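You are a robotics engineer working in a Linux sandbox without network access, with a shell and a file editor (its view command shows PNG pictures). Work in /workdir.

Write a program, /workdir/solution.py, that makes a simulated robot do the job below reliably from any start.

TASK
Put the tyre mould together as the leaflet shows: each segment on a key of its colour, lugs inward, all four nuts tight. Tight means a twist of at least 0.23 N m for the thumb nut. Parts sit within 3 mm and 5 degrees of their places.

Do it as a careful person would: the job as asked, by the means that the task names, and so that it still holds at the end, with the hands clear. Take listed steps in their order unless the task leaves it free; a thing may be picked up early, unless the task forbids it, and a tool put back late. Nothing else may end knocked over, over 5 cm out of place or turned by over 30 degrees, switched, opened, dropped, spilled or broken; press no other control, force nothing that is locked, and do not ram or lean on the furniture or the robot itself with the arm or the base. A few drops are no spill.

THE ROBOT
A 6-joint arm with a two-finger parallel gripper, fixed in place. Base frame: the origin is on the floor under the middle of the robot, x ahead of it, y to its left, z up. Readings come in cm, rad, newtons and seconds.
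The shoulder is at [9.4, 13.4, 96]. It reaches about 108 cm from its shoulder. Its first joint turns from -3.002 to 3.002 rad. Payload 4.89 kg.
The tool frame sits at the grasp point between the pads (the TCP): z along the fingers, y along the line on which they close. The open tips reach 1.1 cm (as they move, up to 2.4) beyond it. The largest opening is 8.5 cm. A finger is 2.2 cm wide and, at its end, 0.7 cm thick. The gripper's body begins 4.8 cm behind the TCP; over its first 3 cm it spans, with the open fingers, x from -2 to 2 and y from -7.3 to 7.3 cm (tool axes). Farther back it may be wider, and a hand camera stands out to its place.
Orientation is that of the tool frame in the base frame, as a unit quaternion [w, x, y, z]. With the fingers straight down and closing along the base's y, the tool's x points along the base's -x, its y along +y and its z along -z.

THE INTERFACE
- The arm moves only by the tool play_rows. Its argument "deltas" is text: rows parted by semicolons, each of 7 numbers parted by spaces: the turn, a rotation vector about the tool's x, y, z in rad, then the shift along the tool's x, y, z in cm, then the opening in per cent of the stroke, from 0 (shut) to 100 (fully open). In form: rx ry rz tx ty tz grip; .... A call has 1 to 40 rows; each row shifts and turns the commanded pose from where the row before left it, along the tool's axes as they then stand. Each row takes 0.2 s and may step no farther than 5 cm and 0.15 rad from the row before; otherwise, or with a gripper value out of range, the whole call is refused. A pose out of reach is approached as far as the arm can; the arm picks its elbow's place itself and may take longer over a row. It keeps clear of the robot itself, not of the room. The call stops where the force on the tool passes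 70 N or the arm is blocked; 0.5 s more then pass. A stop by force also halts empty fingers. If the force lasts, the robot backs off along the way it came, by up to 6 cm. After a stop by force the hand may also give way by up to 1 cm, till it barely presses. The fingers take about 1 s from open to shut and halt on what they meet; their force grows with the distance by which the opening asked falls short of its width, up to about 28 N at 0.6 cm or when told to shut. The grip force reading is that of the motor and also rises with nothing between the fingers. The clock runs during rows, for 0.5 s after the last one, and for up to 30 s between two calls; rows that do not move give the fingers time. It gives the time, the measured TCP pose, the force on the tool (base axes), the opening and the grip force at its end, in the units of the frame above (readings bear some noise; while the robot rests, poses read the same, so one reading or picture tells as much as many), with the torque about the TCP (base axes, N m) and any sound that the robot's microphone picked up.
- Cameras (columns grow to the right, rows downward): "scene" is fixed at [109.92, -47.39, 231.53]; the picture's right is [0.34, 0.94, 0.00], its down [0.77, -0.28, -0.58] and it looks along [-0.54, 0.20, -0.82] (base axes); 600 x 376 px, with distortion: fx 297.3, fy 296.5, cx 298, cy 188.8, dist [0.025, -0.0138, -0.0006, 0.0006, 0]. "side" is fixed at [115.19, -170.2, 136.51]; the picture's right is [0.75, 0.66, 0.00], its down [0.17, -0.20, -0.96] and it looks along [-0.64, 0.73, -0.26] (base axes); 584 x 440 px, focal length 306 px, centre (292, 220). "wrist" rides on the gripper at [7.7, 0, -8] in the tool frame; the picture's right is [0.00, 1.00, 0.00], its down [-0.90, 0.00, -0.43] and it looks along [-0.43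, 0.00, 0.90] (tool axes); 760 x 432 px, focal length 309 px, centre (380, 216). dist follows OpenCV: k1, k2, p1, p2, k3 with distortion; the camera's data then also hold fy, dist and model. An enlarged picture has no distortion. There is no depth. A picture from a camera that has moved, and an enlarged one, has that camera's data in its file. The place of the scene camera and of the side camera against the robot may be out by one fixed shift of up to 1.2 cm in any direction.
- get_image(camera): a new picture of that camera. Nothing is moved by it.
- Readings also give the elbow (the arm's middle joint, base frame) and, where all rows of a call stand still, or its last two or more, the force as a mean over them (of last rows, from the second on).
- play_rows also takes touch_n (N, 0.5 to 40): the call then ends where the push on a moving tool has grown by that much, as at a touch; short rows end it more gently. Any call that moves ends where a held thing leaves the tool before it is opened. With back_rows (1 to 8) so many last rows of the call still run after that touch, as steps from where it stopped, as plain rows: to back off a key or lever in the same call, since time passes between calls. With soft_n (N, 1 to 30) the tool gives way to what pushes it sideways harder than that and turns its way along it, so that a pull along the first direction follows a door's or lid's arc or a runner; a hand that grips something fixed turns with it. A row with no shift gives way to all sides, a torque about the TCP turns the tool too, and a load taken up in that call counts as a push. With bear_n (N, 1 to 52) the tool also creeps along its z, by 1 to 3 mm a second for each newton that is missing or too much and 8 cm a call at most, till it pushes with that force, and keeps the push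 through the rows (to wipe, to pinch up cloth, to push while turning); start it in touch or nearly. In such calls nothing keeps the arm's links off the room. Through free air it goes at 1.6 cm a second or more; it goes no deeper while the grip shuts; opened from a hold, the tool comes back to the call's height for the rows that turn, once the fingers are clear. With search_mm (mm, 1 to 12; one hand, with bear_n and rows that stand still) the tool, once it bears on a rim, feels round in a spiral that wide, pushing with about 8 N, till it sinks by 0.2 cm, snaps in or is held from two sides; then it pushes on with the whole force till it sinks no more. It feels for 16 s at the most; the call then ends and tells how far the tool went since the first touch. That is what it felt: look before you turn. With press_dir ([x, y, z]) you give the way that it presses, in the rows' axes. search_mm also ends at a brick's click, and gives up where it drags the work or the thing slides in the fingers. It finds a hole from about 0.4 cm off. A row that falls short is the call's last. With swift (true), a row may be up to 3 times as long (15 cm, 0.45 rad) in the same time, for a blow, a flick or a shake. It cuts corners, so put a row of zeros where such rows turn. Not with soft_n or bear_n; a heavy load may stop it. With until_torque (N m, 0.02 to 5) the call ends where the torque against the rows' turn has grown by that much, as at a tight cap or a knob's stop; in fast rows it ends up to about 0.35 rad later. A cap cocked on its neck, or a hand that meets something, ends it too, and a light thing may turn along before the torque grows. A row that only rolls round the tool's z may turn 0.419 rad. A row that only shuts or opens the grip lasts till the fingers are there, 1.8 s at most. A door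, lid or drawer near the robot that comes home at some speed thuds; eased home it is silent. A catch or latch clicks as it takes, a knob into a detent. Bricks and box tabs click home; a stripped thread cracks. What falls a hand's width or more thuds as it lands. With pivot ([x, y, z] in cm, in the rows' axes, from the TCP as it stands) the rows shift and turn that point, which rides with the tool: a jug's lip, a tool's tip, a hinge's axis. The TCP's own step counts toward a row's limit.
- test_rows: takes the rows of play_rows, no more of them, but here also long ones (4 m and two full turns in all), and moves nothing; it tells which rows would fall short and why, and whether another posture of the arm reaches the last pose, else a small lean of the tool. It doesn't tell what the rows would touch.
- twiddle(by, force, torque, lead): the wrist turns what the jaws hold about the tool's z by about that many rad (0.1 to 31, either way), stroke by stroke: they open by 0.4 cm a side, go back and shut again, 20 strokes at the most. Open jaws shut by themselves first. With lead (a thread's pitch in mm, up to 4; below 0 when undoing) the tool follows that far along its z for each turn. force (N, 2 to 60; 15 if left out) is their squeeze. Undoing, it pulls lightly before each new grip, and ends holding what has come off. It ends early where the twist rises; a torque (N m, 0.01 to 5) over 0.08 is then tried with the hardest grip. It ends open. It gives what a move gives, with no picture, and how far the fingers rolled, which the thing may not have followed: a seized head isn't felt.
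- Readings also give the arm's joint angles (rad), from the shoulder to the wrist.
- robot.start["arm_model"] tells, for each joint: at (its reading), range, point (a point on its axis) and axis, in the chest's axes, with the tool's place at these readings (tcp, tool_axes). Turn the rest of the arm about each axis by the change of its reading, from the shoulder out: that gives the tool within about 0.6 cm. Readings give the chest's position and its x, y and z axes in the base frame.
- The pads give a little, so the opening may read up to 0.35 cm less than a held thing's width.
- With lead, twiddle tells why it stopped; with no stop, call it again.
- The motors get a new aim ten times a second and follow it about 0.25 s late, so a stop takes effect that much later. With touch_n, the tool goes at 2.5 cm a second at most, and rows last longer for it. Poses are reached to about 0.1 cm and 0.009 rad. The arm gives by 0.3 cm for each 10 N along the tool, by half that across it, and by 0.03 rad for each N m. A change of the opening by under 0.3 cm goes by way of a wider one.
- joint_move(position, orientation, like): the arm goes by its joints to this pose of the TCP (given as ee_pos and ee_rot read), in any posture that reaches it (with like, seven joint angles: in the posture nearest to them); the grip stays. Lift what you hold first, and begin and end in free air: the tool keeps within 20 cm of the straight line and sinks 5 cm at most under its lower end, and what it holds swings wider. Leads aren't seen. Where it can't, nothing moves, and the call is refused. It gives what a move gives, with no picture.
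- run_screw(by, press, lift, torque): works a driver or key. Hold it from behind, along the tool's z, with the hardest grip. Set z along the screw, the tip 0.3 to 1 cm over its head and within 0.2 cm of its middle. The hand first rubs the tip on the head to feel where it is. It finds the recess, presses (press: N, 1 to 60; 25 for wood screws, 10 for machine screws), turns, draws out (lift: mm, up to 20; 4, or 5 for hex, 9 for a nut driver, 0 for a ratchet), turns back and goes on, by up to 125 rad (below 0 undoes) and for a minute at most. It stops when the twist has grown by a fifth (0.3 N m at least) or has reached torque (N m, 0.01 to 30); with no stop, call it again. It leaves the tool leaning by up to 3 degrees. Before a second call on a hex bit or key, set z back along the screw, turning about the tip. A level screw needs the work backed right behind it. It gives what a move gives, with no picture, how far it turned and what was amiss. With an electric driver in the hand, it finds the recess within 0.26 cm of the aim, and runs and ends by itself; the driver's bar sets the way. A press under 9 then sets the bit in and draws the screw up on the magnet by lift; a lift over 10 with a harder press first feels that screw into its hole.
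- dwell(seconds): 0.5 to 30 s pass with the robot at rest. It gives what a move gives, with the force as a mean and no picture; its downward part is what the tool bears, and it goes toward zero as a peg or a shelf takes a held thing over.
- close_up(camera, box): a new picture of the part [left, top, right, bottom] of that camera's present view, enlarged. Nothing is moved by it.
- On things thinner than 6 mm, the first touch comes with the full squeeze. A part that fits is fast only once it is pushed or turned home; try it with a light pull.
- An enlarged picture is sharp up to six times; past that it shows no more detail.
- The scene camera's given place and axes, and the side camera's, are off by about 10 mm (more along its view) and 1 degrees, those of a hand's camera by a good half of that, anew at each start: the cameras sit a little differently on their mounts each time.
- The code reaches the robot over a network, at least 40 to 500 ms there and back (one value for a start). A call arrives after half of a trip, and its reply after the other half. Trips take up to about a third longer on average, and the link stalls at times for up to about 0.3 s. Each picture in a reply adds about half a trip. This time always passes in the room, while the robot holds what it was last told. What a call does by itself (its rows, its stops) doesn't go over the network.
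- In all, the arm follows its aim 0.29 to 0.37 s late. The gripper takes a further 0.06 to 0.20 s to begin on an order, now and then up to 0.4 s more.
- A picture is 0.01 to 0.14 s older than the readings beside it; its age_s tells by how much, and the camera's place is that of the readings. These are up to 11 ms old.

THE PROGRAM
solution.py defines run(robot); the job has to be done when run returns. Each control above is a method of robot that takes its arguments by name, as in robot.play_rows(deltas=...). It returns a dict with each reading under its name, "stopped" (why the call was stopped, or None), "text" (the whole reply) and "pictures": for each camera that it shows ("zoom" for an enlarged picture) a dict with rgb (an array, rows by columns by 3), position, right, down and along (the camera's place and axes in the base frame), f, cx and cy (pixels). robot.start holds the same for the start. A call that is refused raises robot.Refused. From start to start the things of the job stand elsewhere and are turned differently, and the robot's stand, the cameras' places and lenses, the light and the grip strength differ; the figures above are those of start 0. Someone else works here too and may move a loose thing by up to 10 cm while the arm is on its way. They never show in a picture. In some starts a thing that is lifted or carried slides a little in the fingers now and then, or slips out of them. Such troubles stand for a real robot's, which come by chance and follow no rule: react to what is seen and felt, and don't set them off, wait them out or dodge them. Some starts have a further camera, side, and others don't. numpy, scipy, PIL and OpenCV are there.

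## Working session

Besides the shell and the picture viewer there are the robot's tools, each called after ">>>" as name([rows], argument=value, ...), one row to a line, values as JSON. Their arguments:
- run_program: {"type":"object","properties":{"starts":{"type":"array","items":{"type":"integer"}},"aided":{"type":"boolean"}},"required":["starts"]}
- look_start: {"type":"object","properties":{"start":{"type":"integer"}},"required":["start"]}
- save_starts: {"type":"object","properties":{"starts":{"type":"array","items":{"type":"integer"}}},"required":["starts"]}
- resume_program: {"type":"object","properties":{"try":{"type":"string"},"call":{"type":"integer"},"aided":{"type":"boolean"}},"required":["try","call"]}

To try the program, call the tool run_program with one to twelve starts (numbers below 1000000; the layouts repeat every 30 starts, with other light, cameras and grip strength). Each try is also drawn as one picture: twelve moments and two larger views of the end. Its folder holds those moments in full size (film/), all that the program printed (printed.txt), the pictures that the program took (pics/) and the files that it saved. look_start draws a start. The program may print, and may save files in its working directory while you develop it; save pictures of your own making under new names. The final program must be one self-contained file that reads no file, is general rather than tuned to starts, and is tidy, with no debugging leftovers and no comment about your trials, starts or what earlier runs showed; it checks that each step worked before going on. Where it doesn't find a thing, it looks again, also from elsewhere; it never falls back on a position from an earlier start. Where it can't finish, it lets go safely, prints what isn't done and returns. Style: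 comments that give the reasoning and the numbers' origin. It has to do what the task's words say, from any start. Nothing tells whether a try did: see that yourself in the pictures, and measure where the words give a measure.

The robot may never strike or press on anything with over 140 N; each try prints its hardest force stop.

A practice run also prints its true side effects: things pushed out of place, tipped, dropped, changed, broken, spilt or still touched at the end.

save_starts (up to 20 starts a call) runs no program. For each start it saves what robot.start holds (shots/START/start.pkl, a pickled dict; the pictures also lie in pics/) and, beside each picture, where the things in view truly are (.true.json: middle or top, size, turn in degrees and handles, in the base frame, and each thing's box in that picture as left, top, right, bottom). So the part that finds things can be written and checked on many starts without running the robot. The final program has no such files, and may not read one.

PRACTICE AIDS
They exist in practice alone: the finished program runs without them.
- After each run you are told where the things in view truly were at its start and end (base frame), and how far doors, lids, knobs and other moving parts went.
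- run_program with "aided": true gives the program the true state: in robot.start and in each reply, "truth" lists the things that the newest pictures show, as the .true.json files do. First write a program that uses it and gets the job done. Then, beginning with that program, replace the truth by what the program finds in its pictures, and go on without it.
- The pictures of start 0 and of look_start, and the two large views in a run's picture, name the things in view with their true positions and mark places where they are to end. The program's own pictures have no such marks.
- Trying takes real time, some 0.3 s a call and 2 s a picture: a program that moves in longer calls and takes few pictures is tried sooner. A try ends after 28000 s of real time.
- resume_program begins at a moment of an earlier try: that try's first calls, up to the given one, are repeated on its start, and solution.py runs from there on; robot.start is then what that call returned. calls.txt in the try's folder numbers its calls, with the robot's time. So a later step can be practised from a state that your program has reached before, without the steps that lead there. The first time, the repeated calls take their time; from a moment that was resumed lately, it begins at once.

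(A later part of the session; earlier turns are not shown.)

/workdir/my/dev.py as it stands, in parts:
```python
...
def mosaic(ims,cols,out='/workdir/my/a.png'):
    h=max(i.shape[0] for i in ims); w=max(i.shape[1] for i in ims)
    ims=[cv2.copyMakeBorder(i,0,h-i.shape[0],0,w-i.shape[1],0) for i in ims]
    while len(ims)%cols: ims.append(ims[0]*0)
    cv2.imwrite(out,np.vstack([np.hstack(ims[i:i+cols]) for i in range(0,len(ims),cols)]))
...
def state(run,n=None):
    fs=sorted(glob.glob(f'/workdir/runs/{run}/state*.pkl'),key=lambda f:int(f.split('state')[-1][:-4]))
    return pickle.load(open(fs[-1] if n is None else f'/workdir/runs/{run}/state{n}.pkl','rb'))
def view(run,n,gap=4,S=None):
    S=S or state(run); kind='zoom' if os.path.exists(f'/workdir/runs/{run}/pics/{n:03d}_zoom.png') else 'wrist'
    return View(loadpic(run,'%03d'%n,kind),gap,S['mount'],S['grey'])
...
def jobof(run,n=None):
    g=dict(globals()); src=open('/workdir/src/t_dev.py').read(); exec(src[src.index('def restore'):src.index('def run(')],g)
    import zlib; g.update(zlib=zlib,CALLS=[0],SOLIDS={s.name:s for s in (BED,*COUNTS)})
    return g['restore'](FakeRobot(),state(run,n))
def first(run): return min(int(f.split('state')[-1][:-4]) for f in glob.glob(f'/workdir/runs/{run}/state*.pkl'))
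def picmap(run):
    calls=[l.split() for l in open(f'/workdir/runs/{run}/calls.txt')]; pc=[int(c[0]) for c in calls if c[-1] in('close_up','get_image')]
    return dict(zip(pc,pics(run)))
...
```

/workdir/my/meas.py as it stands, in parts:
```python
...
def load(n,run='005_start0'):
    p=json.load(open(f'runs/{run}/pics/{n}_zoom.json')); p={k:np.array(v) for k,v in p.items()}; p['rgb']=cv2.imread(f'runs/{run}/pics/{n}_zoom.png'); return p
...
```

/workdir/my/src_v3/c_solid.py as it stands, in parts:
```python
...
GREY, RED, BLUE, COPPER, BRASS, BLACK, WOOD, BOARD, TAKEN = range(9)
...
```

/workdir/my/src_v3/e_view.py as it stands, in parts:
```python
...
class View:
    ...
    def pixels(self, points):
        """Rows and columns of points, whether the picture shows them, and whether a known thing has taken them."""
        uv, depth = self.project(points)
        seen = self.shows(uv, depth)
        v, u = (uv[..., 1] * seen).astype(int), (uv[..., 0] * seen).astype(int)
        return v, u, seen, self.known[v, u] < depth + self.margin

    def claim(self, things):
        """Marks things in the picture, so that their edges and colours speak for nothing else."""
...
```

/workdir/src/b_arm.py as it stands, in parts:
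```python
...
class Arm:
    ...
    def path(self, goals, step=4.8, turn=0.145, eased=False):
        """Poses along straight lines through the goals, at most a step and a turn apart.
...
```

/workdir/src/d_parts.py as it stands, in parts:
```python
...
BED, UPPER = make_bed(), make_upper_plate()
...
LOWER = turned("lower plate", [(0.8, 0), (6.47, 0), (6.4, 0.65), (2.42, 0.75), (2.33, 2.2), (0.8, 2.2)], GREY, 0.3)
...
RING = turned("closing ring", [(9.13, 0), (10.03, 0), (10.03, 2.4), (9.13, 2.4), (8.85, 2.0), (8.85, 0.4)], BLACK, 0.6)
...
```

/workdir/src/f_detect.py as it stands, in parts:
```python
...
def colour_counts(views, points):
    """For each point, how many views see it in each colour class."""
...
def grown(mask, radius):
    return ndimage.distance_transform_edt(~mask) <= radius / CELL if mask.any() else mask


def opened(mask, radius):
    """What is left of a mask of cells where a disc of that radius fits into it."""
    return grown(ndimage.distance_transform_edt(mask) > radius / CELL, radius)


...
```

```bash
cd /workdir; cat src/h_eyes.py src/t_dev.py src/z_run.py my/s_notight.py
```

```text
# ----------------------------------------------------------------------------------------
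# Looking at the bench
# ----------------------------------------------------------------------------------------
KEYS = 7.67 * heading(np.arange(8) * np.pi / 4) + 0.3 * Z
BED_THICKNESS, BOARD_THICKNESS = 1.8, 0.8
COUNTS = {RING: 1, UPPER: 1, LOWER: 1, CORE: 1, COARSE: 4, FINE: 4, BUSH: 4, NUT: 4}
GROUPS = ((RING,), (UPPER,), (LOWER,), (CORE,), (COARSE, FINE), (BUSH,), (NUT,))
SURE = 0.38  # in close pictures parts score 0.45 to 0.7, chance likenesses under 0.3
FLAT = (1.0, 1.0, 0.03, 0.001, 0.001, 0.1)


def find_keys(view, pixels_per_cm):
    """The bed's pose and its keys' pixels, from the octagon of red and blue spots; None if it isn't there."""
    small = cv2.GaussianBlur(view.rgb, (0, 0), 0.7)
    around = cv2.medianBlur(small.clip(0, 255).astype(np.uint8), int(2 * pixels_per_cm) * 2 + 1)
    a, b, _ = np.moveaxis(chroma(small) - chroma(around.astype(np.float32)), -1, 0)
    spots, slopes = [], []
    for mask in (a > 0.35, (a < -0.12) & (b < -0.25)):
        _, _, stats, centres = cv2.connectedComponentsWithStats(mask.astype(np.uint8))
        area = stats[:, cv2.CC_STAT_AREA] / pixels_per_cm ** 2
        spots.append(centres[(area > 0.4) & (area < 6)] + 0.5)
        rays = np.column_stack([(spots[-1] - view.centre) / view.focal, np.ones(len(spots[-1]))]) @ view.camera[:3, :3].T
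        slopes.append(rays / -rays[:, 2:])
    best = None
    # Any two red spots may be opposite keys; how far apart they look gives the bed's depth.
    for p, q in combinations(slopes[0], 2) if len(slopes[1]) else ():
        depth = 2 * KEYS[0, 0] / norm(p - q)
        bed = pose(view.eye + depth * (p + q) / 2 - 0.3 * Z, rot(azimuth(p - q) * Z))
        misses = [norm(view.eye + depth * slopes[k % 2] - key) for k, key in enumerate(apply(bed, KEYS))]
        count = sum(miss.min() < 0.9 for miss in misses)
        if count >= 7 and 0.6 < view.focal / depth / pixels_per_cm < 1.7 and (best is None or count > best[0]):
            best = count, bed, [spots[k % 2][miss.argmin()] for k, miss in enumerate(misses) if miss.min() < 0.9]
    return best and best[1:]


class Eyes:
    """Takes pictures with the hand camera, and keeps what is known of the bench."""

    def __init__(self, robot, arm):
        self.robot, self.arm = robot, arm
        self.mount, self.grey = np.eye(4), np.zeros(3)
        self.bed = self.frame = self.cells = self.ground = self.allowed = self.free = self.floor = None
        self.loose, self.fitted = [], []
        self.ghosts = []  # parts that were not there when the hand came for them
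        self.doubts, self.looks, self.unseen = [], [], None  # of the search under way
        self.surveys = self.rounds = self.fruitless = 0

    @property
    def bench(self):
        return self.bed.position[2] - BED_THICKNESS

    @property
    def mould(self):
        return [self.bed] + [Thing(solid, self.bed.T @ place) for solid, place in self.fitted]

    def relief(self, without=None):
        return self.ground.with_things([thing for thing in self.mould + self.loose if thing is not without])

    def look(self, point=None, radius=None):
        """A picture from where the hand is, enlarged to a radius about a point if those are given."""
        if point is None:
            picture = self.robot.get_image(camera="wrist")["pictures"]["wrist"]
        else:
            x, y, depth = apply(inv(self.arm.pose @ CAMERA @ self.mount), point)
            size = np.array([WIDTH, HEIGHT]) / 2
            half = size * np.clip(radius * FOCAL / depth / size[1], 1 / 6, 1)
            centre = np.clip(size + FOCAL * np.array([x, y]) / depth, half, 2 * size - half)
            box = [int(value) for value in (*(centre - half), *(centre + half))]
            picture = self.robot.close_up(camera="wrist", box=box)["pictures"]["zoom"]
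        return View(picture, self.arm.reading["finger_gap"], self.mount, self.grey)

    def go_and_face(self, point, yaw, pitch, distance):
        """Aims the camera at a point, which comes to lie just above the fingers in the picture.

        Where the arm can't take that view, it turns outward and leans: out for a far point, back for a near one."""
        outward = azimuth(point - self.arm.base)
        lean = 0.7 if norm((point - self.arm.base)[:2]) > 55 else -0.9
        for share in np.linspace(0, 1, 21):
            R = hand(yaw + share * wrap(outward - yaw), pitch + share * (lean - pitch))
            T = pose(point - R @ (CAMERA[:3, 3] + distance * rot(0.1 * Y) @ CAMERA[:3, 2]), R)
            for route in self.arm.routes(T) if self.arm.reaches(T) and self.keeps_in_front(T) else ():
                goals = [raised(waypoint, T[2, 3]) for waypoint in (self.arm.aim, *route, T)]
                if self.arm.can_follow(goals):
                    stopped = self.arm.move(*goals, step=12, turn=0.4, swift=True)
                    if stopped:
                        raise Trouble(stopped)
                    return True
                log("    view not followable", share, len(route))  #dbg
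        return False

    def keeps_in_front(self, tool):
        """The back of the bench has the leaflet on it and a shelf 60 cm over it; the wrist stays out of there."""
        if self.frame is None:
            return True
        tip, wrist = apply(inv(self.frame) @ tool, [0 * Z, -WRIST_TO_TCP * Z])
        return tip[0] < 22 and wrist[0] < (22 if wrist[2] > 40 else 30)

    def find_bed(self):
        """Looks down on the room round the robot, from ever wider angles, until the keys show."""
        start = self.arm.pose[:3, 3] - self.arm.base
        for turn in (0.4, -0.4, 1.2, -1.2, 0.8, 0.0, 2.0, -2.0):
            angle = azimuth(start) + turn
            self.arm.move(pose(self.arm.base + 50 * heading(angle) + start[2] * Z, hand(angle, -0.3)))
            view = self.look()
            for pixels_per_cm in (7, 4):
                found = find_keys(view, pixels_per_cm)
                if found:
                    return found[0]
        raise Trouble("the bed was not found")

    def calibrate(self, bed):
        """Sees the bed from four sides, and solves for the camera's true mount and the bed's pose together."""
        views, sightings = [], []
        for yaw, pitch, distance in ((-1.7, 0, 26), (0, -0.35, 28), (0.9, 0.35, 28), (1.9, 0, 26)):
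            self.go_and_face(bed[:3, 3], azimuth(bed[:3, 3] - self.arm.base) + yaw, pitch, distance)
            view = self.look(bed[:3, 3], 13.5)
            views.append(view)
            found = find_keys(view, view.focal / distance)
            if found:
                seen = pose(found[0][:3, 3], rot(wrap(azimuth(found[0][:3, 0]) - azimuth(bed[:3, 0]), np.pi / 2) * Z) @ bed[:3, :3])
                keys = view.project(apply(seen, KEYS))[0]
                sightings += [(view, KEYS[norm(keys - spot).argmin()], spot) for spot in found[1]]
        if len(sightings) < 21:
            raise Trouble("the keys were not seen from enough sides")

        def adjust(step):
            mount = self.mount @ pose(step[4:7], rot(step[7:]))
            for view in views:
                view.set_mount(mount)
            return mount, pose(bed[:3, 3] + step[:3], rot(step[3] * Z) @ bed[:3, :3])

        def misses(step):
            moved = adjust(step)[1]
            return np.concatenate([view.project(apply(moved, key))[0] - spot for view, key, spot in sightings])

        self.mount, bed = adjust(least_squares(misses, np.zeros(10), loss="soft_l1").x)
        for reach in CLOSE_FIT + (0.02, 0.02):
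            H, g = np.eye(10), np.zeros(10)
            for view, points, motion, error, votes, sigma in matches(views, BED, bed, reach):
                local = motion @ view.camera[:3, :3]
                J = np.column_stack([motion, np.cross(points - bed[:3, 3], motion)[:, 2],
                                     -local, -np.cross(apply(view.to_camera, points), local)])
                H, g = H + J.T * (votes / sigma ** 2) @ J, g + J.T * (votes / sigma ** 2) @ error
            self.mount, bed = adjust(np.linalg.solve(H, g))
        if fit(views, BED, bed, [0.03], FLAT)[1] < 0.35:
            raise Trouble("the camera could not be calibrated")
        plain = apply(bed, 4 * heading(np.arange(40.0)))
        self.grey = np.median(np.vstack([chroma(view.rgb[view.pixels(plain)[:2]]) for view in views[1:2]]), 0)
        self.bed = Thing(BED, bed)
        # The bed stands square to the bench, whose front is the side that faces the robot.
        toward = azimuth(bed[:3, 3] - self.arm.base)
        self.frame = pose(bed[:3, 3] - BED_THICKNESS * Z, rot((toward + wrap(azimuth(bed[:3, 0]) - toward, np.pi / 2)) * Z))
        across, along = np.mgrid[-36:39:CELL, -69:72:CELL]
        self.cells = apply(self.frame, np.dstack([across, along, 0 * along]))

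    def survey(self):
        """Pictures of the whole bench from two rows of places 36 cm above it, a little elsewhere each time."""
        views, offset = [], (0, 5, -5)[self.surveys % 3]
        self.surveys += 1
        for across, along in ((-13, 14), (-13, 41), (12, 41), (12, 14), (12, -13), (12, -40), (-13, -40), (-13, -13)):
            point = apply(self.frame, (across + offset / 2, along + offset, 0))
            self.go_and_face(point, azimuth(self.frame[:3, 0]), -0.25, 36)
            views.append(self.look())
        return views

    def look_round(self, point):
        """Enlarged pictures of a spot from three sides, a little different ones each time."""
        self.rounds += 1
        outward = azimuth(point - self.arm.base) + 0.3 * np.sin(self.rounds)
        sides = ((-1.3, -0.05), (0.0, -0.4), (1.3, 0.05))[::(-1) ** self.rounds]
        return [self.look(point, 13) for yaw, pitch in sides if self.go_and_face(point, outward + yaw, pitch, 30)]

    def missing(self, solid):
        return COUNTS[solid] - sum(thing.solid is solid for thing in self.mould + self.loose)

    def within(self, point, radius):
        return norm((self.cells - point)[..., :2]) < radius

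    def strike_off(self, views, things):
        """Forgets the parts that the pictures no longer show in their places."""
        for thing in things:
            near = best_views(views, thing.position)
            if len(near) > 1 and judge(near, thing.solid, thing.T, 0.12) < 0.15:
                log("  gone", thing.solid.name, thing.position)  #dbg
                self.loose.remove(thing)

    def take_stock(self, views, allowed, least, groups=GROUPS, thorough=0):
        """Adds the missing parts that the pictures show, the big ones first.

        Thorough, it also looks for them on top of what is known (1), and leaning in any way (2)."""
        for view in views:
            view.margin = -0.8 if thorough else 500
            view.claim(self.mould + self.loose)
        for kinds in groups:
            wanted, found = {solid: self.missing(solid) for solid in kinds}, []
            for solid in [solid for solid in kinds if wanted[solid] > 0]:
                rests = any_rests(solid) if thorough > 1 else RESTS[solid]
                seeds = find_seeds(views, solid, rests, self.cells, allowed, self.relief() if thorough else self.ground)
                found += follow_up(views, solid, seeds, 20 if thorough > 1 else 6)
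            found = [thing for thing in found if (allowed & self.within(thing.position, 0.6)).any()
                     and not any(map(thing.overlaps, self.mould + self.loose))]
            for thing in found:
                thing.score -= 0.1 * sum(map(thing.resembles, self.ghosts))
            chosen = choose(found, wanted, least)
            self.loose += chosen
            for thing in chosen: log("  found", thing.solid.name, thing.position, "tilt %.0f score %.2f" % (np.degrees(tilt(thing.T)), thing.score), "thorough" * thorough)  #dbg
            for view in views:
                view.claim(chosen)
            self.doubts += choose([thing for thing in found if not any(map(thing.overlaps, chosen))], wanted, 0.27)
            for thing in choose([t for t in found if not any(map(t.overlaps, chosen))], {s: 1 for s in kinds}, 0.25): log("    (not)", thing.solid.name, thing.position, "tilt %.0f score %.2f" % (np.degrees(tilt(thing.T)), thing.score))  #dbg

    def unexplained(self, views):
        """Cells over which most views see neither bench nor board nor a known part."""
        for view in views:
            view.margin = 500
            view.claim(self.mould + self.loose)
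        blobs, inside = np.zeros(self.allowed.shape, bool), ~grown(~self.allowed, 1.8)
        for height in (0.3, 1.8, 4.2):
            counts = colour_counts(views, self.ground.under(self.cells) + height * Z)
            blobs |= opened(inside & (counts[..., :WOOD].sum(2) > 0.7 * counts.sum(2)), 0.5)
        return blobs

    def complete(self):
        return all(self.missing(solid) <= 0 for solid in COUNTS)

    def examine(self, spot, suspect=0):
        """Looks closely round a spot, and brings the list of loose parts up to date there.

        What stays unexplained is kept for a second go, and so is everything within 'suspect' of the spot."""
        views, region = self.look_round(spot * (1, 1, 0) + (self.bench + 2) * Z), self.allowed & self.within(spot, 12)
        log("  look at", spot[:2], len(views))  #dbg
        self.unseen &= ~self.within(spot, 10)
        self.strike_off(views, [thing for thing in self.loose if norm((thing.position - spot)[:2]) < 10])
        self.take_stock(views, region, SURE)
        if not self.complete():
            odd = grown(self.unexplained(views), 2.5) | self.within(spot, suspect)
            self.looks.append(([view.source for view in views], region, region & odd))

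    def scour(self, interest):
        """Examines the cells of interest until nothing is missing, those near the bed first."""
        interest = interest * np.exp(-(norm(self.cells - self.bed.position) / 45) ** 2)
        while not self.complete() and (interest * self.unseen).any():
            best = ndimage.gaussian_filter(interest * self.unseen, 4 / CELL).argmax()
            self.examine(self.cells.reshape(-1, 3)[best])
            interest = interest * ~self.covered()

    def rummage(self):
        """Goes through the close pictures again, for parts that lie on others or lean in some odd way."""
        for thorough in (1, 2):
            for sources, *regions in self.looks:
                if not self.complete() and regions[thorough - 1].any():
                    self.take_stock([View(*source) for source in sources], regions[thorough - 1], SURE, thorough=thorough)
        self.looks = []

    def search(self, point=None, needed=None, views=None):
        """Looks for the missing parts: near a point, then wherever something unknown shows, then everywhere."""
        self.doubts, self.looks, self.unseen = [], [], self.allowed.copy()
        if point is not None:
            self.examine(point, 12)
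            self.rummage()
        if self.complete():
            return
        if views is None:
            views = self.survey()
            self.strike_off(views, list(self.loose))
        self.take_stock(views, self.allowed, 0.35, GROUPS[:3])
        # Each blob counts the same, however large, or glare on the bench would outweigh a nut.
        patches, _ = ndimage.label(self.unexplained(views))
        self.scour((patches > 0) / np.bincount(patches.ravel())[patches])
        self.take_stock(views, self.allowed, 0.55)
        hints = [thing for thing in self.doubts if self.missing(thing.solid)] + [self.bed]
        self.scour(np.any([self.within(thing.position, 1) for thing in hints], 0))
        self.rummage()
        if needed is not None and not self.has(needed):
            # The best of the doubtful is worth a try, off the bed, since the hand looks again before it grips.
            doubts = [thing for thing in self.doubts if not self.over_bed(thing)
                      and not any(map(thing.overlaps, self.mould + self.loose))]
            self.loose += choose(doubts, {solid: solid is needed for solid in COUNTS}, 0.3)
        if needed is not None and not self.has(needed):
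            self.examine(self.bed.position, 12)
            self.scour(self.allowed)
            self.rummage()
            self.fruitless += not self.has(needed)

    def has(self, solid):
        return any(thing.solid is solid for thing in self.loose)

    def over_bed(self, thing):
        """True if some of a thing is more than 0.7 cm inside the edge of the bed, which is 22 cm square."""
        return (np.abs(apply(inv(self.bed.T), thing.cloud) - 10 * Z).max(1) < 10.3).any()

    def covered(self):
        """Cells under, or close beside, the known parts."""
        return self.relief().under(self.cells, 4)[..., 2] > self.ground.under(self.cells, 4)[..., 2] + 0.3

    def free_spots(self, thing, count=4):
        """Spots of bare bench near a thing and near the robot, with room for it and for the open hand."""
        relief = self.relief(without=thing)
        flat = relief.heights[relief.cells(self.cells)] < self.bench + 0.1
        room = CELL * ndimage.distance_transform_edt(flat)
        room *= self.free & self.within(self.arm.base, 85) & ~self.within(thing.position, 5)
        spots = self.cells[room >= min(max(thing.solid.radius + 2, 6), room.max())]
        chosen = []
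        while len(spots) and len(chosen) < count:
            chosen.append(spots[(norm(spots - thing.position) + norm(spots - self.arm.base)).argmin()])
            spots = spots[norm(spots - chosen[-1]) > 10]
        return chosen

    def map_bench(self, views):
        """Maps the bench and what else is on it: two boards, the leaflet, rags."""
        counts = colour_counts(views, self.cells + 0.4 * Z)
        wood, board = (counts[..., colour] > 0.5 * counts.sum(2) for colour in (WOOD, BOARD))
        corners = cv2.convexHull(cv2.findNonZero(opened(wood, 1.5).astype(np.uint8)))
        on_bench = cv2.fillConvexPoly(np.zeros(wood.shape, np.uint8), corners, 1) > 0
        heights = np.zeros(wood.shape, np.float32)
        # Parts hide some of each board, so it is taken as the rectangle round its blue.
        board = opened(board, 0.6)
        patches, count = ndimage.label(grown(board, 2.5))
        for patch in (board & (patches == k + 1) for k in range(count)):
            if patch.sum() * CELL ** 2 > 150:
                corners = cv2.boxPoints(cv2.minAreaRect(cv2.findNonZero(patch.astype(np.uint8))))
                cv2.fillConvexPoly(heights, np.round(corners).astype(int), BOARD_THICKNESS)
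        self.set_ground(heights)
        self.take_stock(views, on_bench, 0.3, GROUPS[:3])
        # Whatever else is wide and hides the bench is clutter; the leaflet's drawings must not pass for parts.
        counts = colour_counts(views, self.cells + 0.4 * Z)
        hidden = counts[..., WOOD:].sum(2) <= 0.2 * counts.sum(2)
        floor = ~on_bench & ((self.cells - self.bed.position) @ self.frame[:3, 0] < 0)
        core = ~opened(~opened(hidden & ~floor, 5), 8)
        wide = grown(core, 4) & (heights == 0)
        clutter = wide & (hidden | core)
        self.set_ground(np.maximum(heights, on_bench * np.minimum(CELL * ndimage.distance_transform_edt(clutter), 10)))
        self.allowed = grown(on_bench, 0.6) & ~grown(opened(clutter, 1), 0.6) & self.within(self.arm.base, 103)
        self.allowed[:, [0, -1]] = False
        self.free, self.floor = ~grown(~on_bench | wide, 5) & ~grown(floor, 9), self.cells[floor]

    def set_ground(self, heights):
        """Carries heights over the bench from the cells' grid to the relief's."""
        self.ground = Relief(self.bed.position, None)
        y, x = np.mgrid[:Relief.SIZE, :Relief.SIZE] * Relief.STEP + self.ground.corner[::-1, None, None]
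        local = (np.dstack([x, y, 0 * x]) - self.cells[0, 0]) @ self.frame[:3, 1::-1]
        heights = cv2.remap(heights.astype(np.float32), (local / CELL).astype(np.float32), None, cv2.INTER_NEAREST)
        self.ground.heights = heights + np.float32(self.bench)


import pickle, time, base64, zlib, sys, traceback
np.set_printoptions(suppress=True, linewidth=200, precision=2)
SOLIDS = {s.name: s for s in (BED, *COUNTS)}
CALLS = [0]; PICS = [0]; LOG = open('log.txt', 'a')
def log(*a):
    print("#%d" % CALLS[0], *[np.array(x) if isinstance(x, (list, tuple)) else x for x in a], file=LOG, flush=True)
class Counting:
    def __init__(self, r): self.r = r; self.start = r.start; self.Refused = r.Refused; self.limit = time.time() + 5400
    def __getattr__(self, name):
        def call(**k):
            CALLS[0] += 1
            if time.time() > self.limit: raise TimeoutError("dev limit")
            out = getattr(self.r, name)(**k)
            if "sound" in out and out["sound"]: log("    SOUND", out["sound"])
            if name in ("close_up", "get_image"): PICS[0] += 1
            return out
        return call
def checkpoint(job):
    e = job.eyes
    if e.allowed is None: return
    pickle.dump(dict(floor=e.floor[::7], to_tighten=job.to_tighten, rounds=e.rounds, held=job.held and (job.held.solid.name, job.held.T), origin=job.origin, calls=CALLS[0], mount=e.mount, grey=e.grey, bed=e.bed.T, frame=e.frame, free=np.packbits(e.free), allowed=np.packbits(e.allowed), centre=e.ground.centre,
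                     heights=zlib.compress(e.ground.heights.tobytes()), aim=job.arm.aim, gap=job.arm.gap, base=job.arm.base,
                     reading={k: v for k, v in job.arm.reading.items() if k not in ("pictures", "truth")},
                     loose=[(t.solid.name, t.T, t.score) for t in e.loose], fitted=[(s.name, T) for s, T in e.fitted],
                     ghosts=[(t.solid.name, t.T) for t in e.ghosts], failed=job.failed_grasps),
                open("state%d.pkl" % CALLS[0], "wb"))
def restore(robot, s):
    robot.start = dict(robot.start, **s["reading"]); robot.start["arm_model"] = {"point": [np.zeros(3)]}; robot.start["chest position"] = s["base"]
    job = Job(robot); e = job.eyes; CALLS[0] = s["calls"]
    e.mount, e.grey, e.bed, e.frame = s["mount"], s["grey"], Thing(BED, s["bed"]), s["frame"]
    across, along = np.mgrid[-36:39:CELL, -69:72:CELL]
    e.cells = apply(e.frame, np.dstack([across, along, 0 * along]))
    e.free = np.unpackbits(s["free"])[:across.size].reshape(across.shape) > 0
    e.allowed = np.unpackbits(s.get("allowed", s["free"]))[:across.size].reshape(across.shape) > 0
    e.floor = s.get("floor", e.cells[:48].reshape(-1, 3))
    e.ground = Relief(s["centre"], np.frombuffer(zlib.decompress(s["heights"]), np.float32).reshape(Relief.SIZE, -1).copy())
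    e.loose = [Thing(SOLIDS[n], T, sc) for n, T, sc in s["loose"]]; e.fitted = [(SOLIDS[n], T) for n, T in s["fitted"]]
    job.arm.aim, job.arm.gap = s["aim"], s["gap"]; job.failed_grasps = s.get("failed", []); e.ghosts = [Thing(SOLIDS[n], T) for n, T in s.get("ghosts", [])]
    job.to_tighten = s.get("to_tighten", job.to_tighten); e.rounds = s.get("rounds", 0); job.origin = s.get("origin")
    job.held = s.get("held") and Thing(SOLIDS[s["held"][0]], s["held"][1])
    return job
def run(robot):
    t0 = time.time(); robot = Counting(robot)
    job = restore(robot, pickle.loads(base64.b64decode(STATE))) if STATE else Job(robot)
    try:
        exec(SCRIPT, dict(globals(), job=job, robot=robot)) if SCRIPT else (job.work(), job.finish())
    except Exception:
        print(traceback.format_exc())
    print("real %.0f cpu %.0f robot %.0f" % (time.time() - t0, time.process_time(), job.arm.reading["t"]))


def run(robot):
    job = Job(robot)
    job.work()
    job.finish()
if abs(robot.start['ee_pos'][0] - 50.64) + abs(robot.start['ee_pos'][1] - 2.44) > 0.001:
    robot.limit = time.time() + 2000
    job.to_tighten = []
job.work()
job.finish()
```

```bash
cd /workdir; cat my/dev.py my/t24.py my/sum.py my/t23.py
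```

```text
import sys,pickle,glob,json,time,os
for _f in sorted(glob.glob('/workdir/src/[a-s]_*.py')): exec(compile(open(_f).read(),_f,'exec'))
def loadpic(run,n,kind='zoom'):
    p=json.load(open(f'/workdir/runs/{run}/pics/{n}_{kind}.json')); p={k:np.array(v) for k,v in p.items()}; p['rgb']=cv2.imread(f'/workdir/runs/{run}/pics/{n}_{kind}.png')[:,:,::-1]; return p
def draw(view,items,k=1,crop=None,text=None,size=None):
    im=np.clip(view.rgb[:,:,::-1],0,255).astype(np.uint8)
    o=np.zeros(2)
    if crop is not None:
        uv,d=view.project(np.array(crop[0],float)); h=crop[1]*view.focal/d; o=uv-h; k=size/(2*h)
        im=cv2.warpAffine(im,np.array([[k,0,-k*(o[0]-.5)-.5],[0,k,-k*(o[1]-.5)-.5]]),(size,size),flags=cv2.INTER_CUBIC)
    else: im=cv2.resize(im,None,fx=k,fy=k,interpolation=cv2.INTER_CUBIC)
    for solid,T in items:
        P,D,_=solid.outline(apply(inv(T),view.eye)); P=apply(T,P); D=D@T[:3,:3].T
        uv,d=view.project(P); ok=view.shows(uv,d); e=view.project(P+0.15*solid.spacing*D)[0]-uv
        for a,b in zip(uv[ok],e[ok]):
            cv2.line(im,tuple((((a-b-o)*k-.5)*16).astype(int)),tuple((((a+b-o)*k-.5)*16).astype(int)),(0,255,0),1,cv2.LINE_AA,4)
    if text: cv2.putText(im,text,(3,14),0,.45,(0,255,255),1)
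    return im
def mosaic(ims,cols,out='/workdir/my/a.png'):
    h=max(i.shape[0] for i in ims); w=max(i.shape[1] for i in ims)
    ims=[cv2.copyMakeBorder(i,0,h-i.shape[0],0,w-i.shape[1],0) for i in ims]
    while len(ims)%cols: ims.append(ims[0]*0)
    cv2.imwrite(out,np.vstack([np.hstack(ims[i:i+cols]) for i in range(0,len(ims),cols)]))
np.set_printoptions(suppress=True,linewidth=200,precision=3)
log=print
def state(run,n=None):
    fs=sorted(glob.glob(f'/workdir/runs/{run}/state*.pkl'),key=lambda f:int(f.split('state')[-1][:-4]))
    return pickle.load(open(fs[-1] if n is None else f'/workdir/runs/{run}/state{n}.pkl','rb'))
def view(run,n,gap=4,S=None):
    S=S or state(run); kind='zoom' if os.path.exists(f'/workdir/runs/{run}/pics/{n:03d}_zoom.png') else 'wrist'
    return View(loadpic(run,'%03d'%n,kind),gap,S['mount'],S['grey'])
def pics(run): return sorted(int(os.path.basename(f)[:3 if os.path.basename(f)[3]=='_' else 4]) for f in glob.glob(f'/workdir/runs/{run}/pics/*.png') if not os.path.basename(f).startswith('000'))
class FakeRobot:
    start={'ee_pos':[50,2,111],'ee_rot':[0,0,1,0],'finger_gap':8.5,'t':0,'chest position':[0,0,96],'arm_model':pickle.load(open('/workdir/shots/0/start.pkl','rb'))['arm_model']}
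def jobof(run,n=None):
    g=dict(globals()); src=open('/workdir/src/t_dev.py').read(); exec(src[src.index('def restore'):src.index('def run(')],g)
    import zlib; g.update(zlib=zlib,CALLS=[0],SOLIDS={s.name:s for s in (BED,*COUNTS)})
    return g['restore'](FakeRobot(),state(run,n))
def first(run): return min(int(f.split('state')[-1][:-4]) for f in glob.glob(f'/workdir/runs/{run}/state*.pkl'))
def picmap(run):
    calls=[l.split() for l in open(f'/workdir/runs/{run}/calls.txt')]; pc=[int(c[0]) for c in calls if c[-1] in('close_up','get_image')]
    return dict(zip(pc,pics(run)))
def lookat(run,call,count=3,gap=8.5,S=None):
    m=picmap(run); return [view(run,m[c],gap,S) for c in sorted(m) if c<=call][-count:]
exec(open('/workdir/my/dev.py').read())
run='020_start13'; job=jobof(run,597); e=job.eyes; S=state(run,597); p=np.array([60.4,66.4,74.8])
V=lookat(run,int(sys.argv[1]),S=S); ims=[draw(v,[],crop=(p,8),size=400) for v in V]
for v in V:
    uv,d=v.project(e.cells[e.allowed&~ndimage.binary_erosion(e.allowed)]); o=v.project(p); h=8*v.focal/o[1]
    for q in (uv-(o[0]-h))*400/(2*h): 
        if abs(q).max()<500: cv2.circle(ims[V.index(v)],q.astype(int),1,(0,255,0),-1)
mosaic(ims,3); print(e.ground.under(p+np.array([[0,0,0],[1,1,0],[2,2,0],[-1,-1,0],[3,3,0]])))
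import re,sys,glob,collections
import numpy as np
runs=sorted(sum([glob.glob(f'/workdir/runs/{a}*') for a in sys.argv[1:]],[]))
stat=collections.defaultdict(list)
for r in runs:
    name='?'; print('==',r.split('/')[-1]); L=open(r+'/log.txt').read().splitlines(); looks=0
    for l in L:
        g=re.match(r'#\d+ (\w.*)$',l)
        if g: name=g[1]; continue
        num=lambda k:float(re.search(k+r' (-?[\d.]+)',l)[1]); flag=False
        if 'look at' in l: looks+=1
        if 'inspect:' in l: stat[name,'inspect'].append(num('judged')); flag=num('judged')<.33
        if 'hold:' in l:
            stat[name,'hold'].append(num('score')); v=[np.abs(np.array(x.split(),float)).max() for x in re.findall(r'\[(.*?)\]',l)]; flag=num('score')<.3 or v[0]>.35 or v[1]>4
        if 'sighting:' in l:
            stat[name,'sight'].append(num('judged')); v=[np.array(x.split(),float) for x in re.findall(r'\[(.*?)\]',l)]; flag=num('judged')<.3 or np.abs(v[0][:2]).max()>.17 or abs(v[0][2])>(1 if 'nut' in l else .2) or np.abs(v[1][:2]).max()>2.5
        if 'feel:' in l: flag=num('short')>.44
        if 'pick:' in l: flag=num('cost')>9 or ('lean nan' not in l and num('lean')>20)
        if '  found' in l: flag='thorough' in l or num('score')<.42
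        if any(k in l for k in('TROUBLE','aside','SOUND','gone','resync','route not','twiddle')): flag=True
        if flag: print(name[:6],re.sub(' +',' ',l)[:170])
    print('looks',looks,'unfollowable',sum('view not' in l for l in L))
for k in sorted(stat): print(k[0][:6],k[1],'%d: %.2f-%.2f'%(len(stat[k]),min(stat[k]),max(stat[k])),end=' | ')
exec(open('/workdir/my/dev.py').read())
run=sys.argv[1]; m=picmap(run); cs=[c for c in sorted(m) if int(sys.argv[2])<=c<=int(sys.argv[3])]; S=state(run)
mosaic([draw(view(run,m[c],4,S),[],k=0.66,text=str(c)) for c in cs],3)
```

```bash
cd /workdir; df -h . | tail -1; free -m; cp -r src my/src_v4; python3 my/t24.py 667; sed -n '/^#59[0-9]/,$p' runs/020_start13/log.txt | cut -c1-170 | head -80
```

```text
/dev/vda        252G  4.2G   78G   6% /
               total        used        free      shared  buff/cache   available
Mem:            3984         352        3422          13         437        3631
Swap:              0           0           0
[[60.4   66.4   74.929]
 [61.4   67.4   75.229]
 [62.4   68.4   74.329]
 [59.4   65.4   74.029]
 [63.4   69.4   75.529]]
#594     feel: short 0.12 [-0.05 -0.02 -0.12] F [-1.2 -0.2  0.6] touch
#597     sighting: bush off [-0.04  0.04  0.09] turned [-0.06  0.05  0.02] score 0.69 judged 0.52
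#597 bush
#597   TROUBLE no bush was found [60.07 27.4  87.69]
#631   look at [55.96 85.9 ] 3
#640   look at [69.16  5.79] 3
#649   look at [27.33 48.39] 3
#649     (not) bush [60.35 65.99 74.95] tilt 101 score 0.28
#658   look at [60.06 38.83] 3
#667   look at [60.32 65.56] 3
#667     (not) bush [59.66 65.69 74.78] tilt 96 score 0.36
#667     (not) bush [59.66 65.69 74.78] tilt 96 score 0.36
#667 bush
#667   aside: bush [0. 0. 1.] cost 60.4
#667   aside: bush [1. 0. 0.] cost 5.5
#667   pick: cost 5.5 opening 3.3 [59.66 65.69 74.78] lean 16 t 1344.7
```

View /workdir/my/a.png

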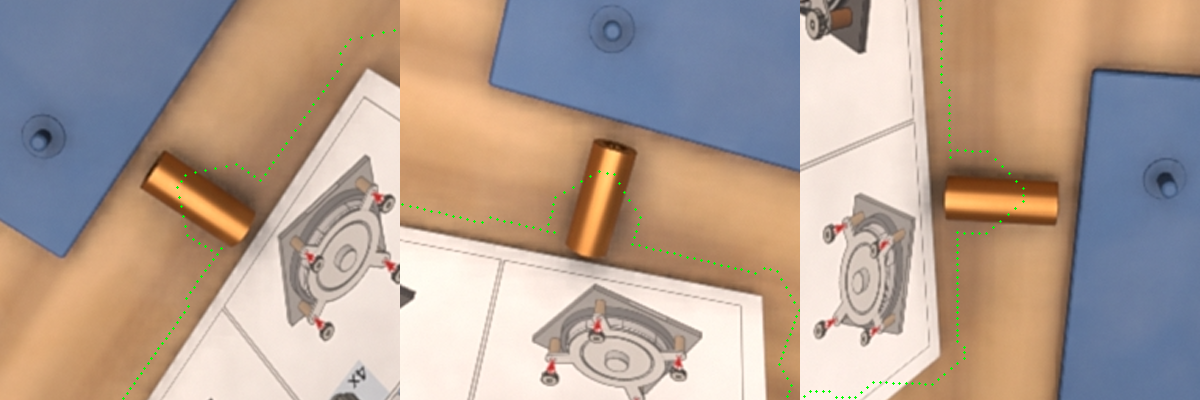

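```bash
cd /workdir; cat my/t21.py; head -5 runs/020_start13/log.txt; python3 - <<'E'
exec(open('/workdir/my/dev.py').read())
m=picmap('020_start13'); print(list(m.items())[:16])
E
ls runs | grep -v '^00' | tr '\n' ' '
```

```text
exec(open('/workdir/my/dev.py').read())
ims=[]
for run in sys.argv[1:]:
    job=jobof(run,first(run)); e=job.eyes; S=state(run,first(run)); m=picmap(run); cs=[c for c in sorted(m)]
    k=[i for i,c in enumerate(cs) if os.path.exists(f'runs/{run}/pics/{m[c]:03d}_wrist.png')]; k=[i for i in k if i>=5][:8]
    V=[view(run,m[cs[i]],8.5,S) for i in k]; e.loose=[]; e.map_bench(V)
    im=np.zeros((*e.allowed.shape,3),np.float32); n=np.zeros(e.allowed.shape)
    for v in V:
        vv,uu,seen,_=v.pixels(e.cells+0.4*Z); im+=v.rgb[vv,uu]*seen[...,None]; n+=seen
    im=(im/np.maximum(n,1)[...,None]).astype(np.uint8)[:,:,::-1].copy()
    for mask,c in ((e.allowed,(0,255,0)),(e.free,(255,0,0))):
        im[mask&~ndimage.binary_erosion(mask)]=c
    ims.append(cv2.resize(im[::-1,::-1],None,fx=1.6,fy=1.6))
mosaic(ims,2)
#40   found closing ring [88.32 18.59 76.06] tilt 0 score 0.46 
#40   found upper plate [37.73 76.39 76.59] tilt 6 score 0.42 
#40   found lower plate [88.38 18.66 76.03] tilt 1 score 0.48 
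#49   look at [46.31 31.32] 3
#49   found bush [43.93 33.46 76.26] tilt 0 score 0.59 
[(2, 2), (4, 5), (7, 8), (10, 12), (13, 15), (16, 19), (19, 22), (22, 26), (25, 29), (28, 32), (31, 36), (34, 39), (37, 43), (40, 46), (43, 50), (46, 53)]
010_start0 010_start1 011_start0 012_start0 013_start0 014_start0 014_start1 014_start2 014_start4 015_start28 015_start29 015_start3 015_start6 016_start3 017_start29 017_start3 018_start28 018_start29 018_start3 018_start6 019_start28 019_start29 020_start0 020_start11 020_start13 020_start16 020_start17 020_start18 020_start2 020_start21 020_start22 020_start26 020_start28 020_start9 
```

```bash
cd /workdir; cat > my/t25.py <<'E'
exec(open('/workdir/my/dev.py').read())
ims=[]; out={}
for run in sys.argv[1:]:
    job=jobof(run,first(run)); e=job.eyes; S=state(run,first(run)); m=picmap(run); cs=[c for c in sorted(m)]
    k=[i for i,c in enumerate(cs) if os.path.exists(f'runs/{run}/pics/{m[c]:03d}_wrist.png')]; k=[i for i in k if i>=5][:8]
    V=[view(run,m[cs[i]],8.5,S) for i in k]; 
    e.loose=[t for t in e.loose if t.solid in (RING,UPPER,LOWER)]
    for v in V: v.margin=500; v.claim(e.mould+e.loose)
    counts=colour_counts(V,e.cells+0.4*Z)
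    im=np.zeros((*e.allowed.shape,3),np.float32); n=np.zeros(e.allowed.shape)
    for v in V:
        vv,uu,seen,_=v.pixels(e.cells+0.4*Z); im+=v.rgb[vv,uu]*seen[...,None]; n+=seen
    im=(im/np.maximum(n,1)[...,None]).astype(np.uint8)[:,:,::-1].copy()
    out[run]=dict(im=im,counts=counts.astype(np.uint8),allowed=e.allowed,front=(e.cells-e.bed.position)@e.frame[:3,0]<0)
pickle.dump(out,open('my/maps.pkl','wb'))
E
time python3 my/t25.py 020_start11 020_start13 020_start16 020_start17 020_start18 020_start2 020_start21 020_start22 020_start9 018_start28 018_start29 018_start3 018_start6 014_start1 014_start4 2>&1 | tail -3
cat > my/t26.py <<'E'
exec(open('/workdir/my/dev.py').read())
M=pickle.load(open('my/maps.pkl','rb')); ims=[]
for run,d in M.items():
    counts=d['counts'].astype(np.float32); im=d['im'].copy()
    wood=counts[...,WOOD]>0.5*counts.sum(2)
    corners = cv2.convexHull(cv2.findNonZero(opened(wood, 1.5).astype(np.uint8)))
    on_bench = cv2.fillConvexPoly(np.zeros(wood.shape, np.uint8), corners, 1) > 0
    hidden = counts[..., WOOD:].sum(2) <= 0.2 * counts.sum(2)
    floor = ~on_bench & d['front']
    h=hidden&~floor
    sq=cv2.morphologyEx(h.astype(np.uint8),cv2.MORPH_OPEN,np.ones((31,31)))>0
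    core=~opened(~(opened(h,5)|sq),8)
    old=d['allowed']
    for mask,c in ((old,(0,255,0)),(~core,(0,0,255))):
        im[mask&~ndimage.binary_erosion(mask)]=c
    im=im[::-1,::-1][:150].copy(); cv2.putText(im,run,(3,14),0,.45,(0,255,255),1); ims.append(im)
mosaic(ims,3)
E
python3 my/t26.py
```

```text
real	0m13.093s
user	0m12.672s
sys	0m0.790s
```

View /workdir/my/a.png

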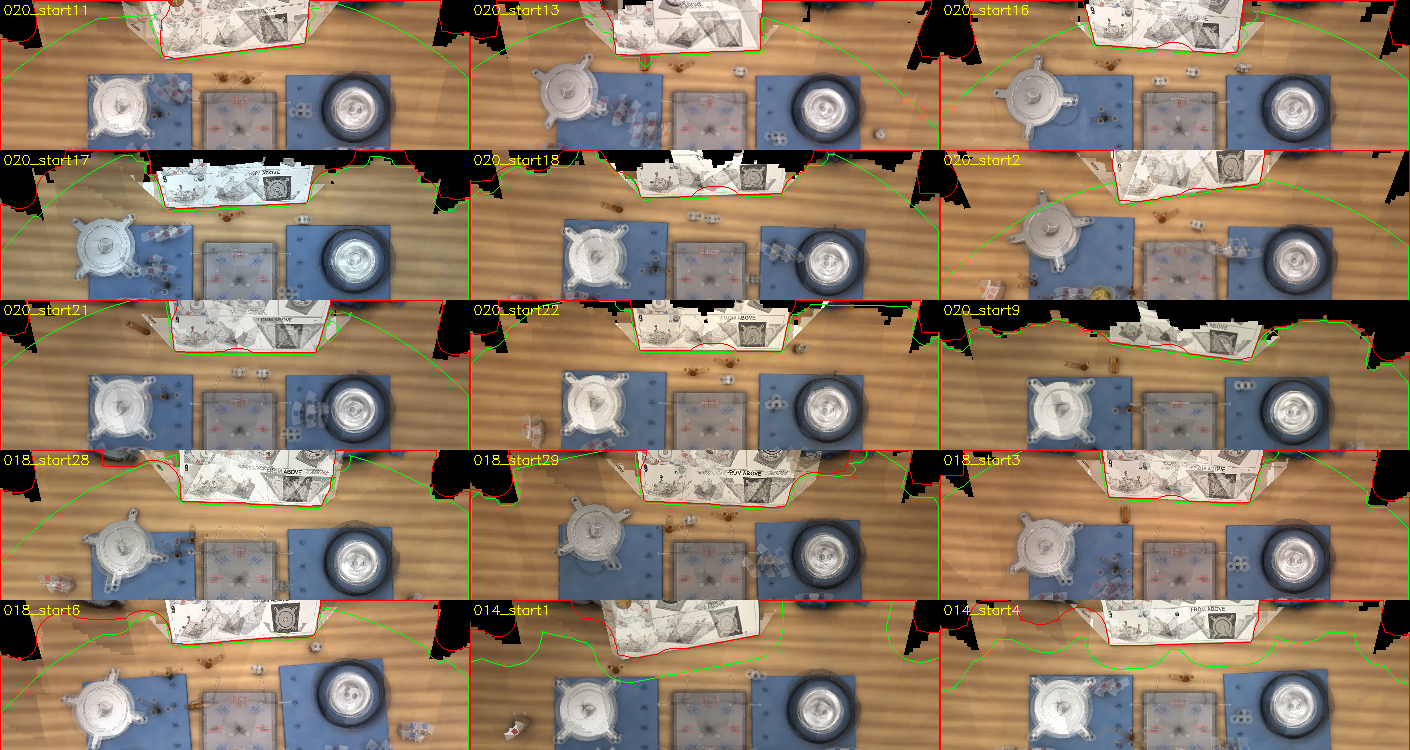

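```bash
cd /workdir; python3 - <<'E'
s=open('my/t26.py').read()
s=s.replace("h=hidden&~floor","h=~opened(~hidden,1.2)&~floor")
open('my/t26.py','w').write(s)
E
python3 my/t26.py
```

```text
(no output)
```

View /workdir/my/a.png

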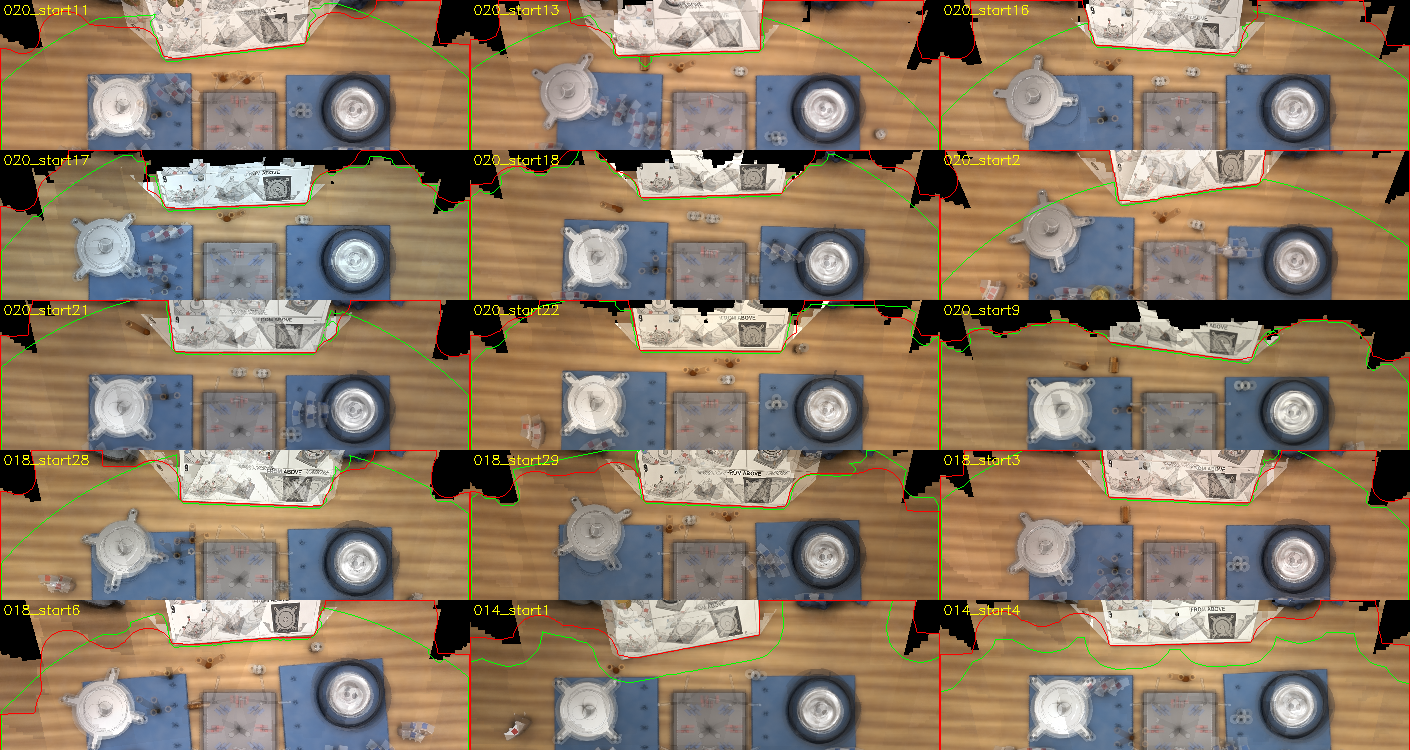

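```bash
cd /workdir; python3 - <<'E'
s=open('my/t26.py').read()
s=s.replace("h=~opened(~hidden,1.2)&~floor","h=(counts[..., WOOD:TAKEN].sum(2) <= 0.2 * counts.sum(2))&(counts[...,TAKEN]<=0.7*counts.sum(2))&~floor")
open('my/t26.py','w').write(s)
E
python3 my/t26.py
```

```text
(no output)
```

View /workdir/my/a.png

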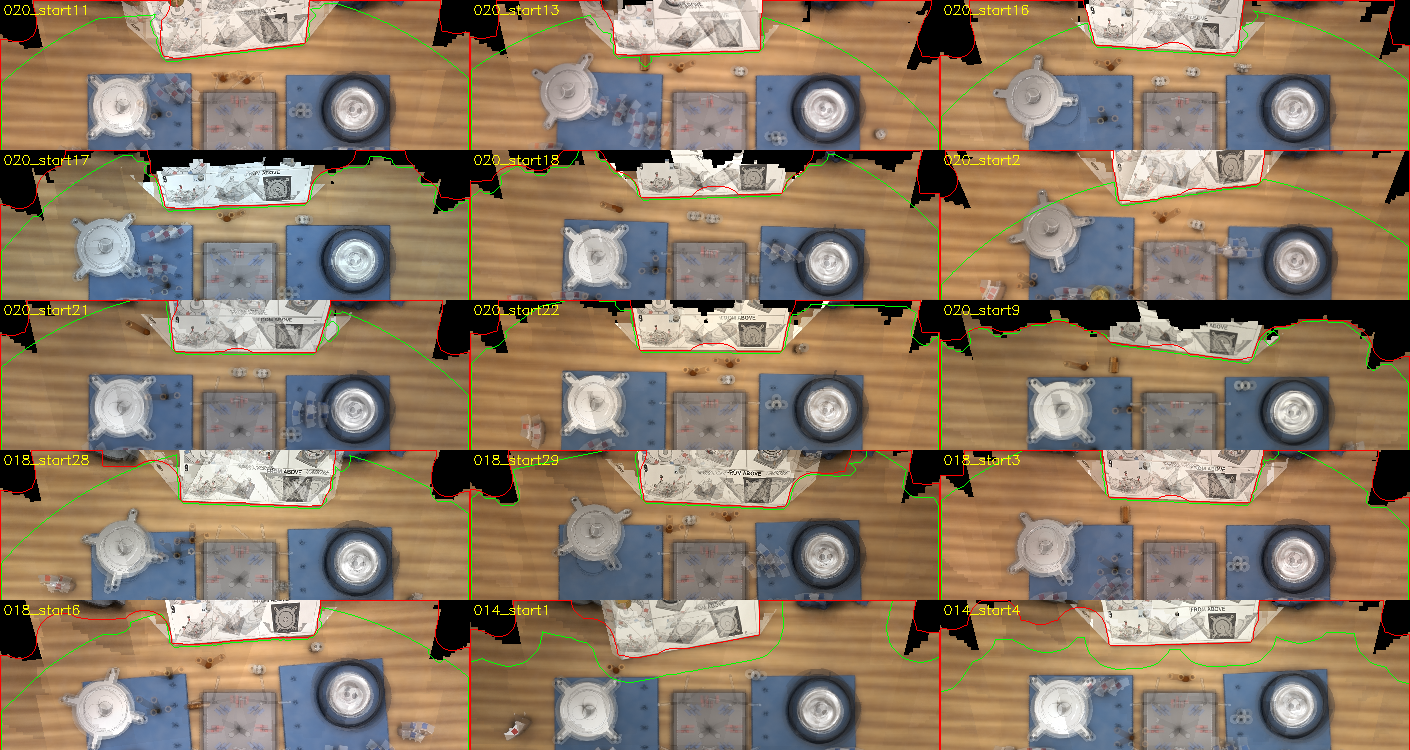

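```bash
cd /workdir; python3 - <<'E'
s=open('my/t26.py').read()
a=s.index("    h=("); b=s.index("    old=")
s=s[:a]+'''    core = ~opened(~opened(hidden & ~floor, 5), 8)
    wide = grown(core, 4)
    core |= ndimage.binary_opening(wide & ~opened(~hidden, 1.2), np.ones((25, 25)))
'''+s[b:]
open('my/t26.py','w').write(s)
E
time python3 my/t26.py
```

```text
real	0m3.258s
user	0m3.465s
sys	0m0.296s
```

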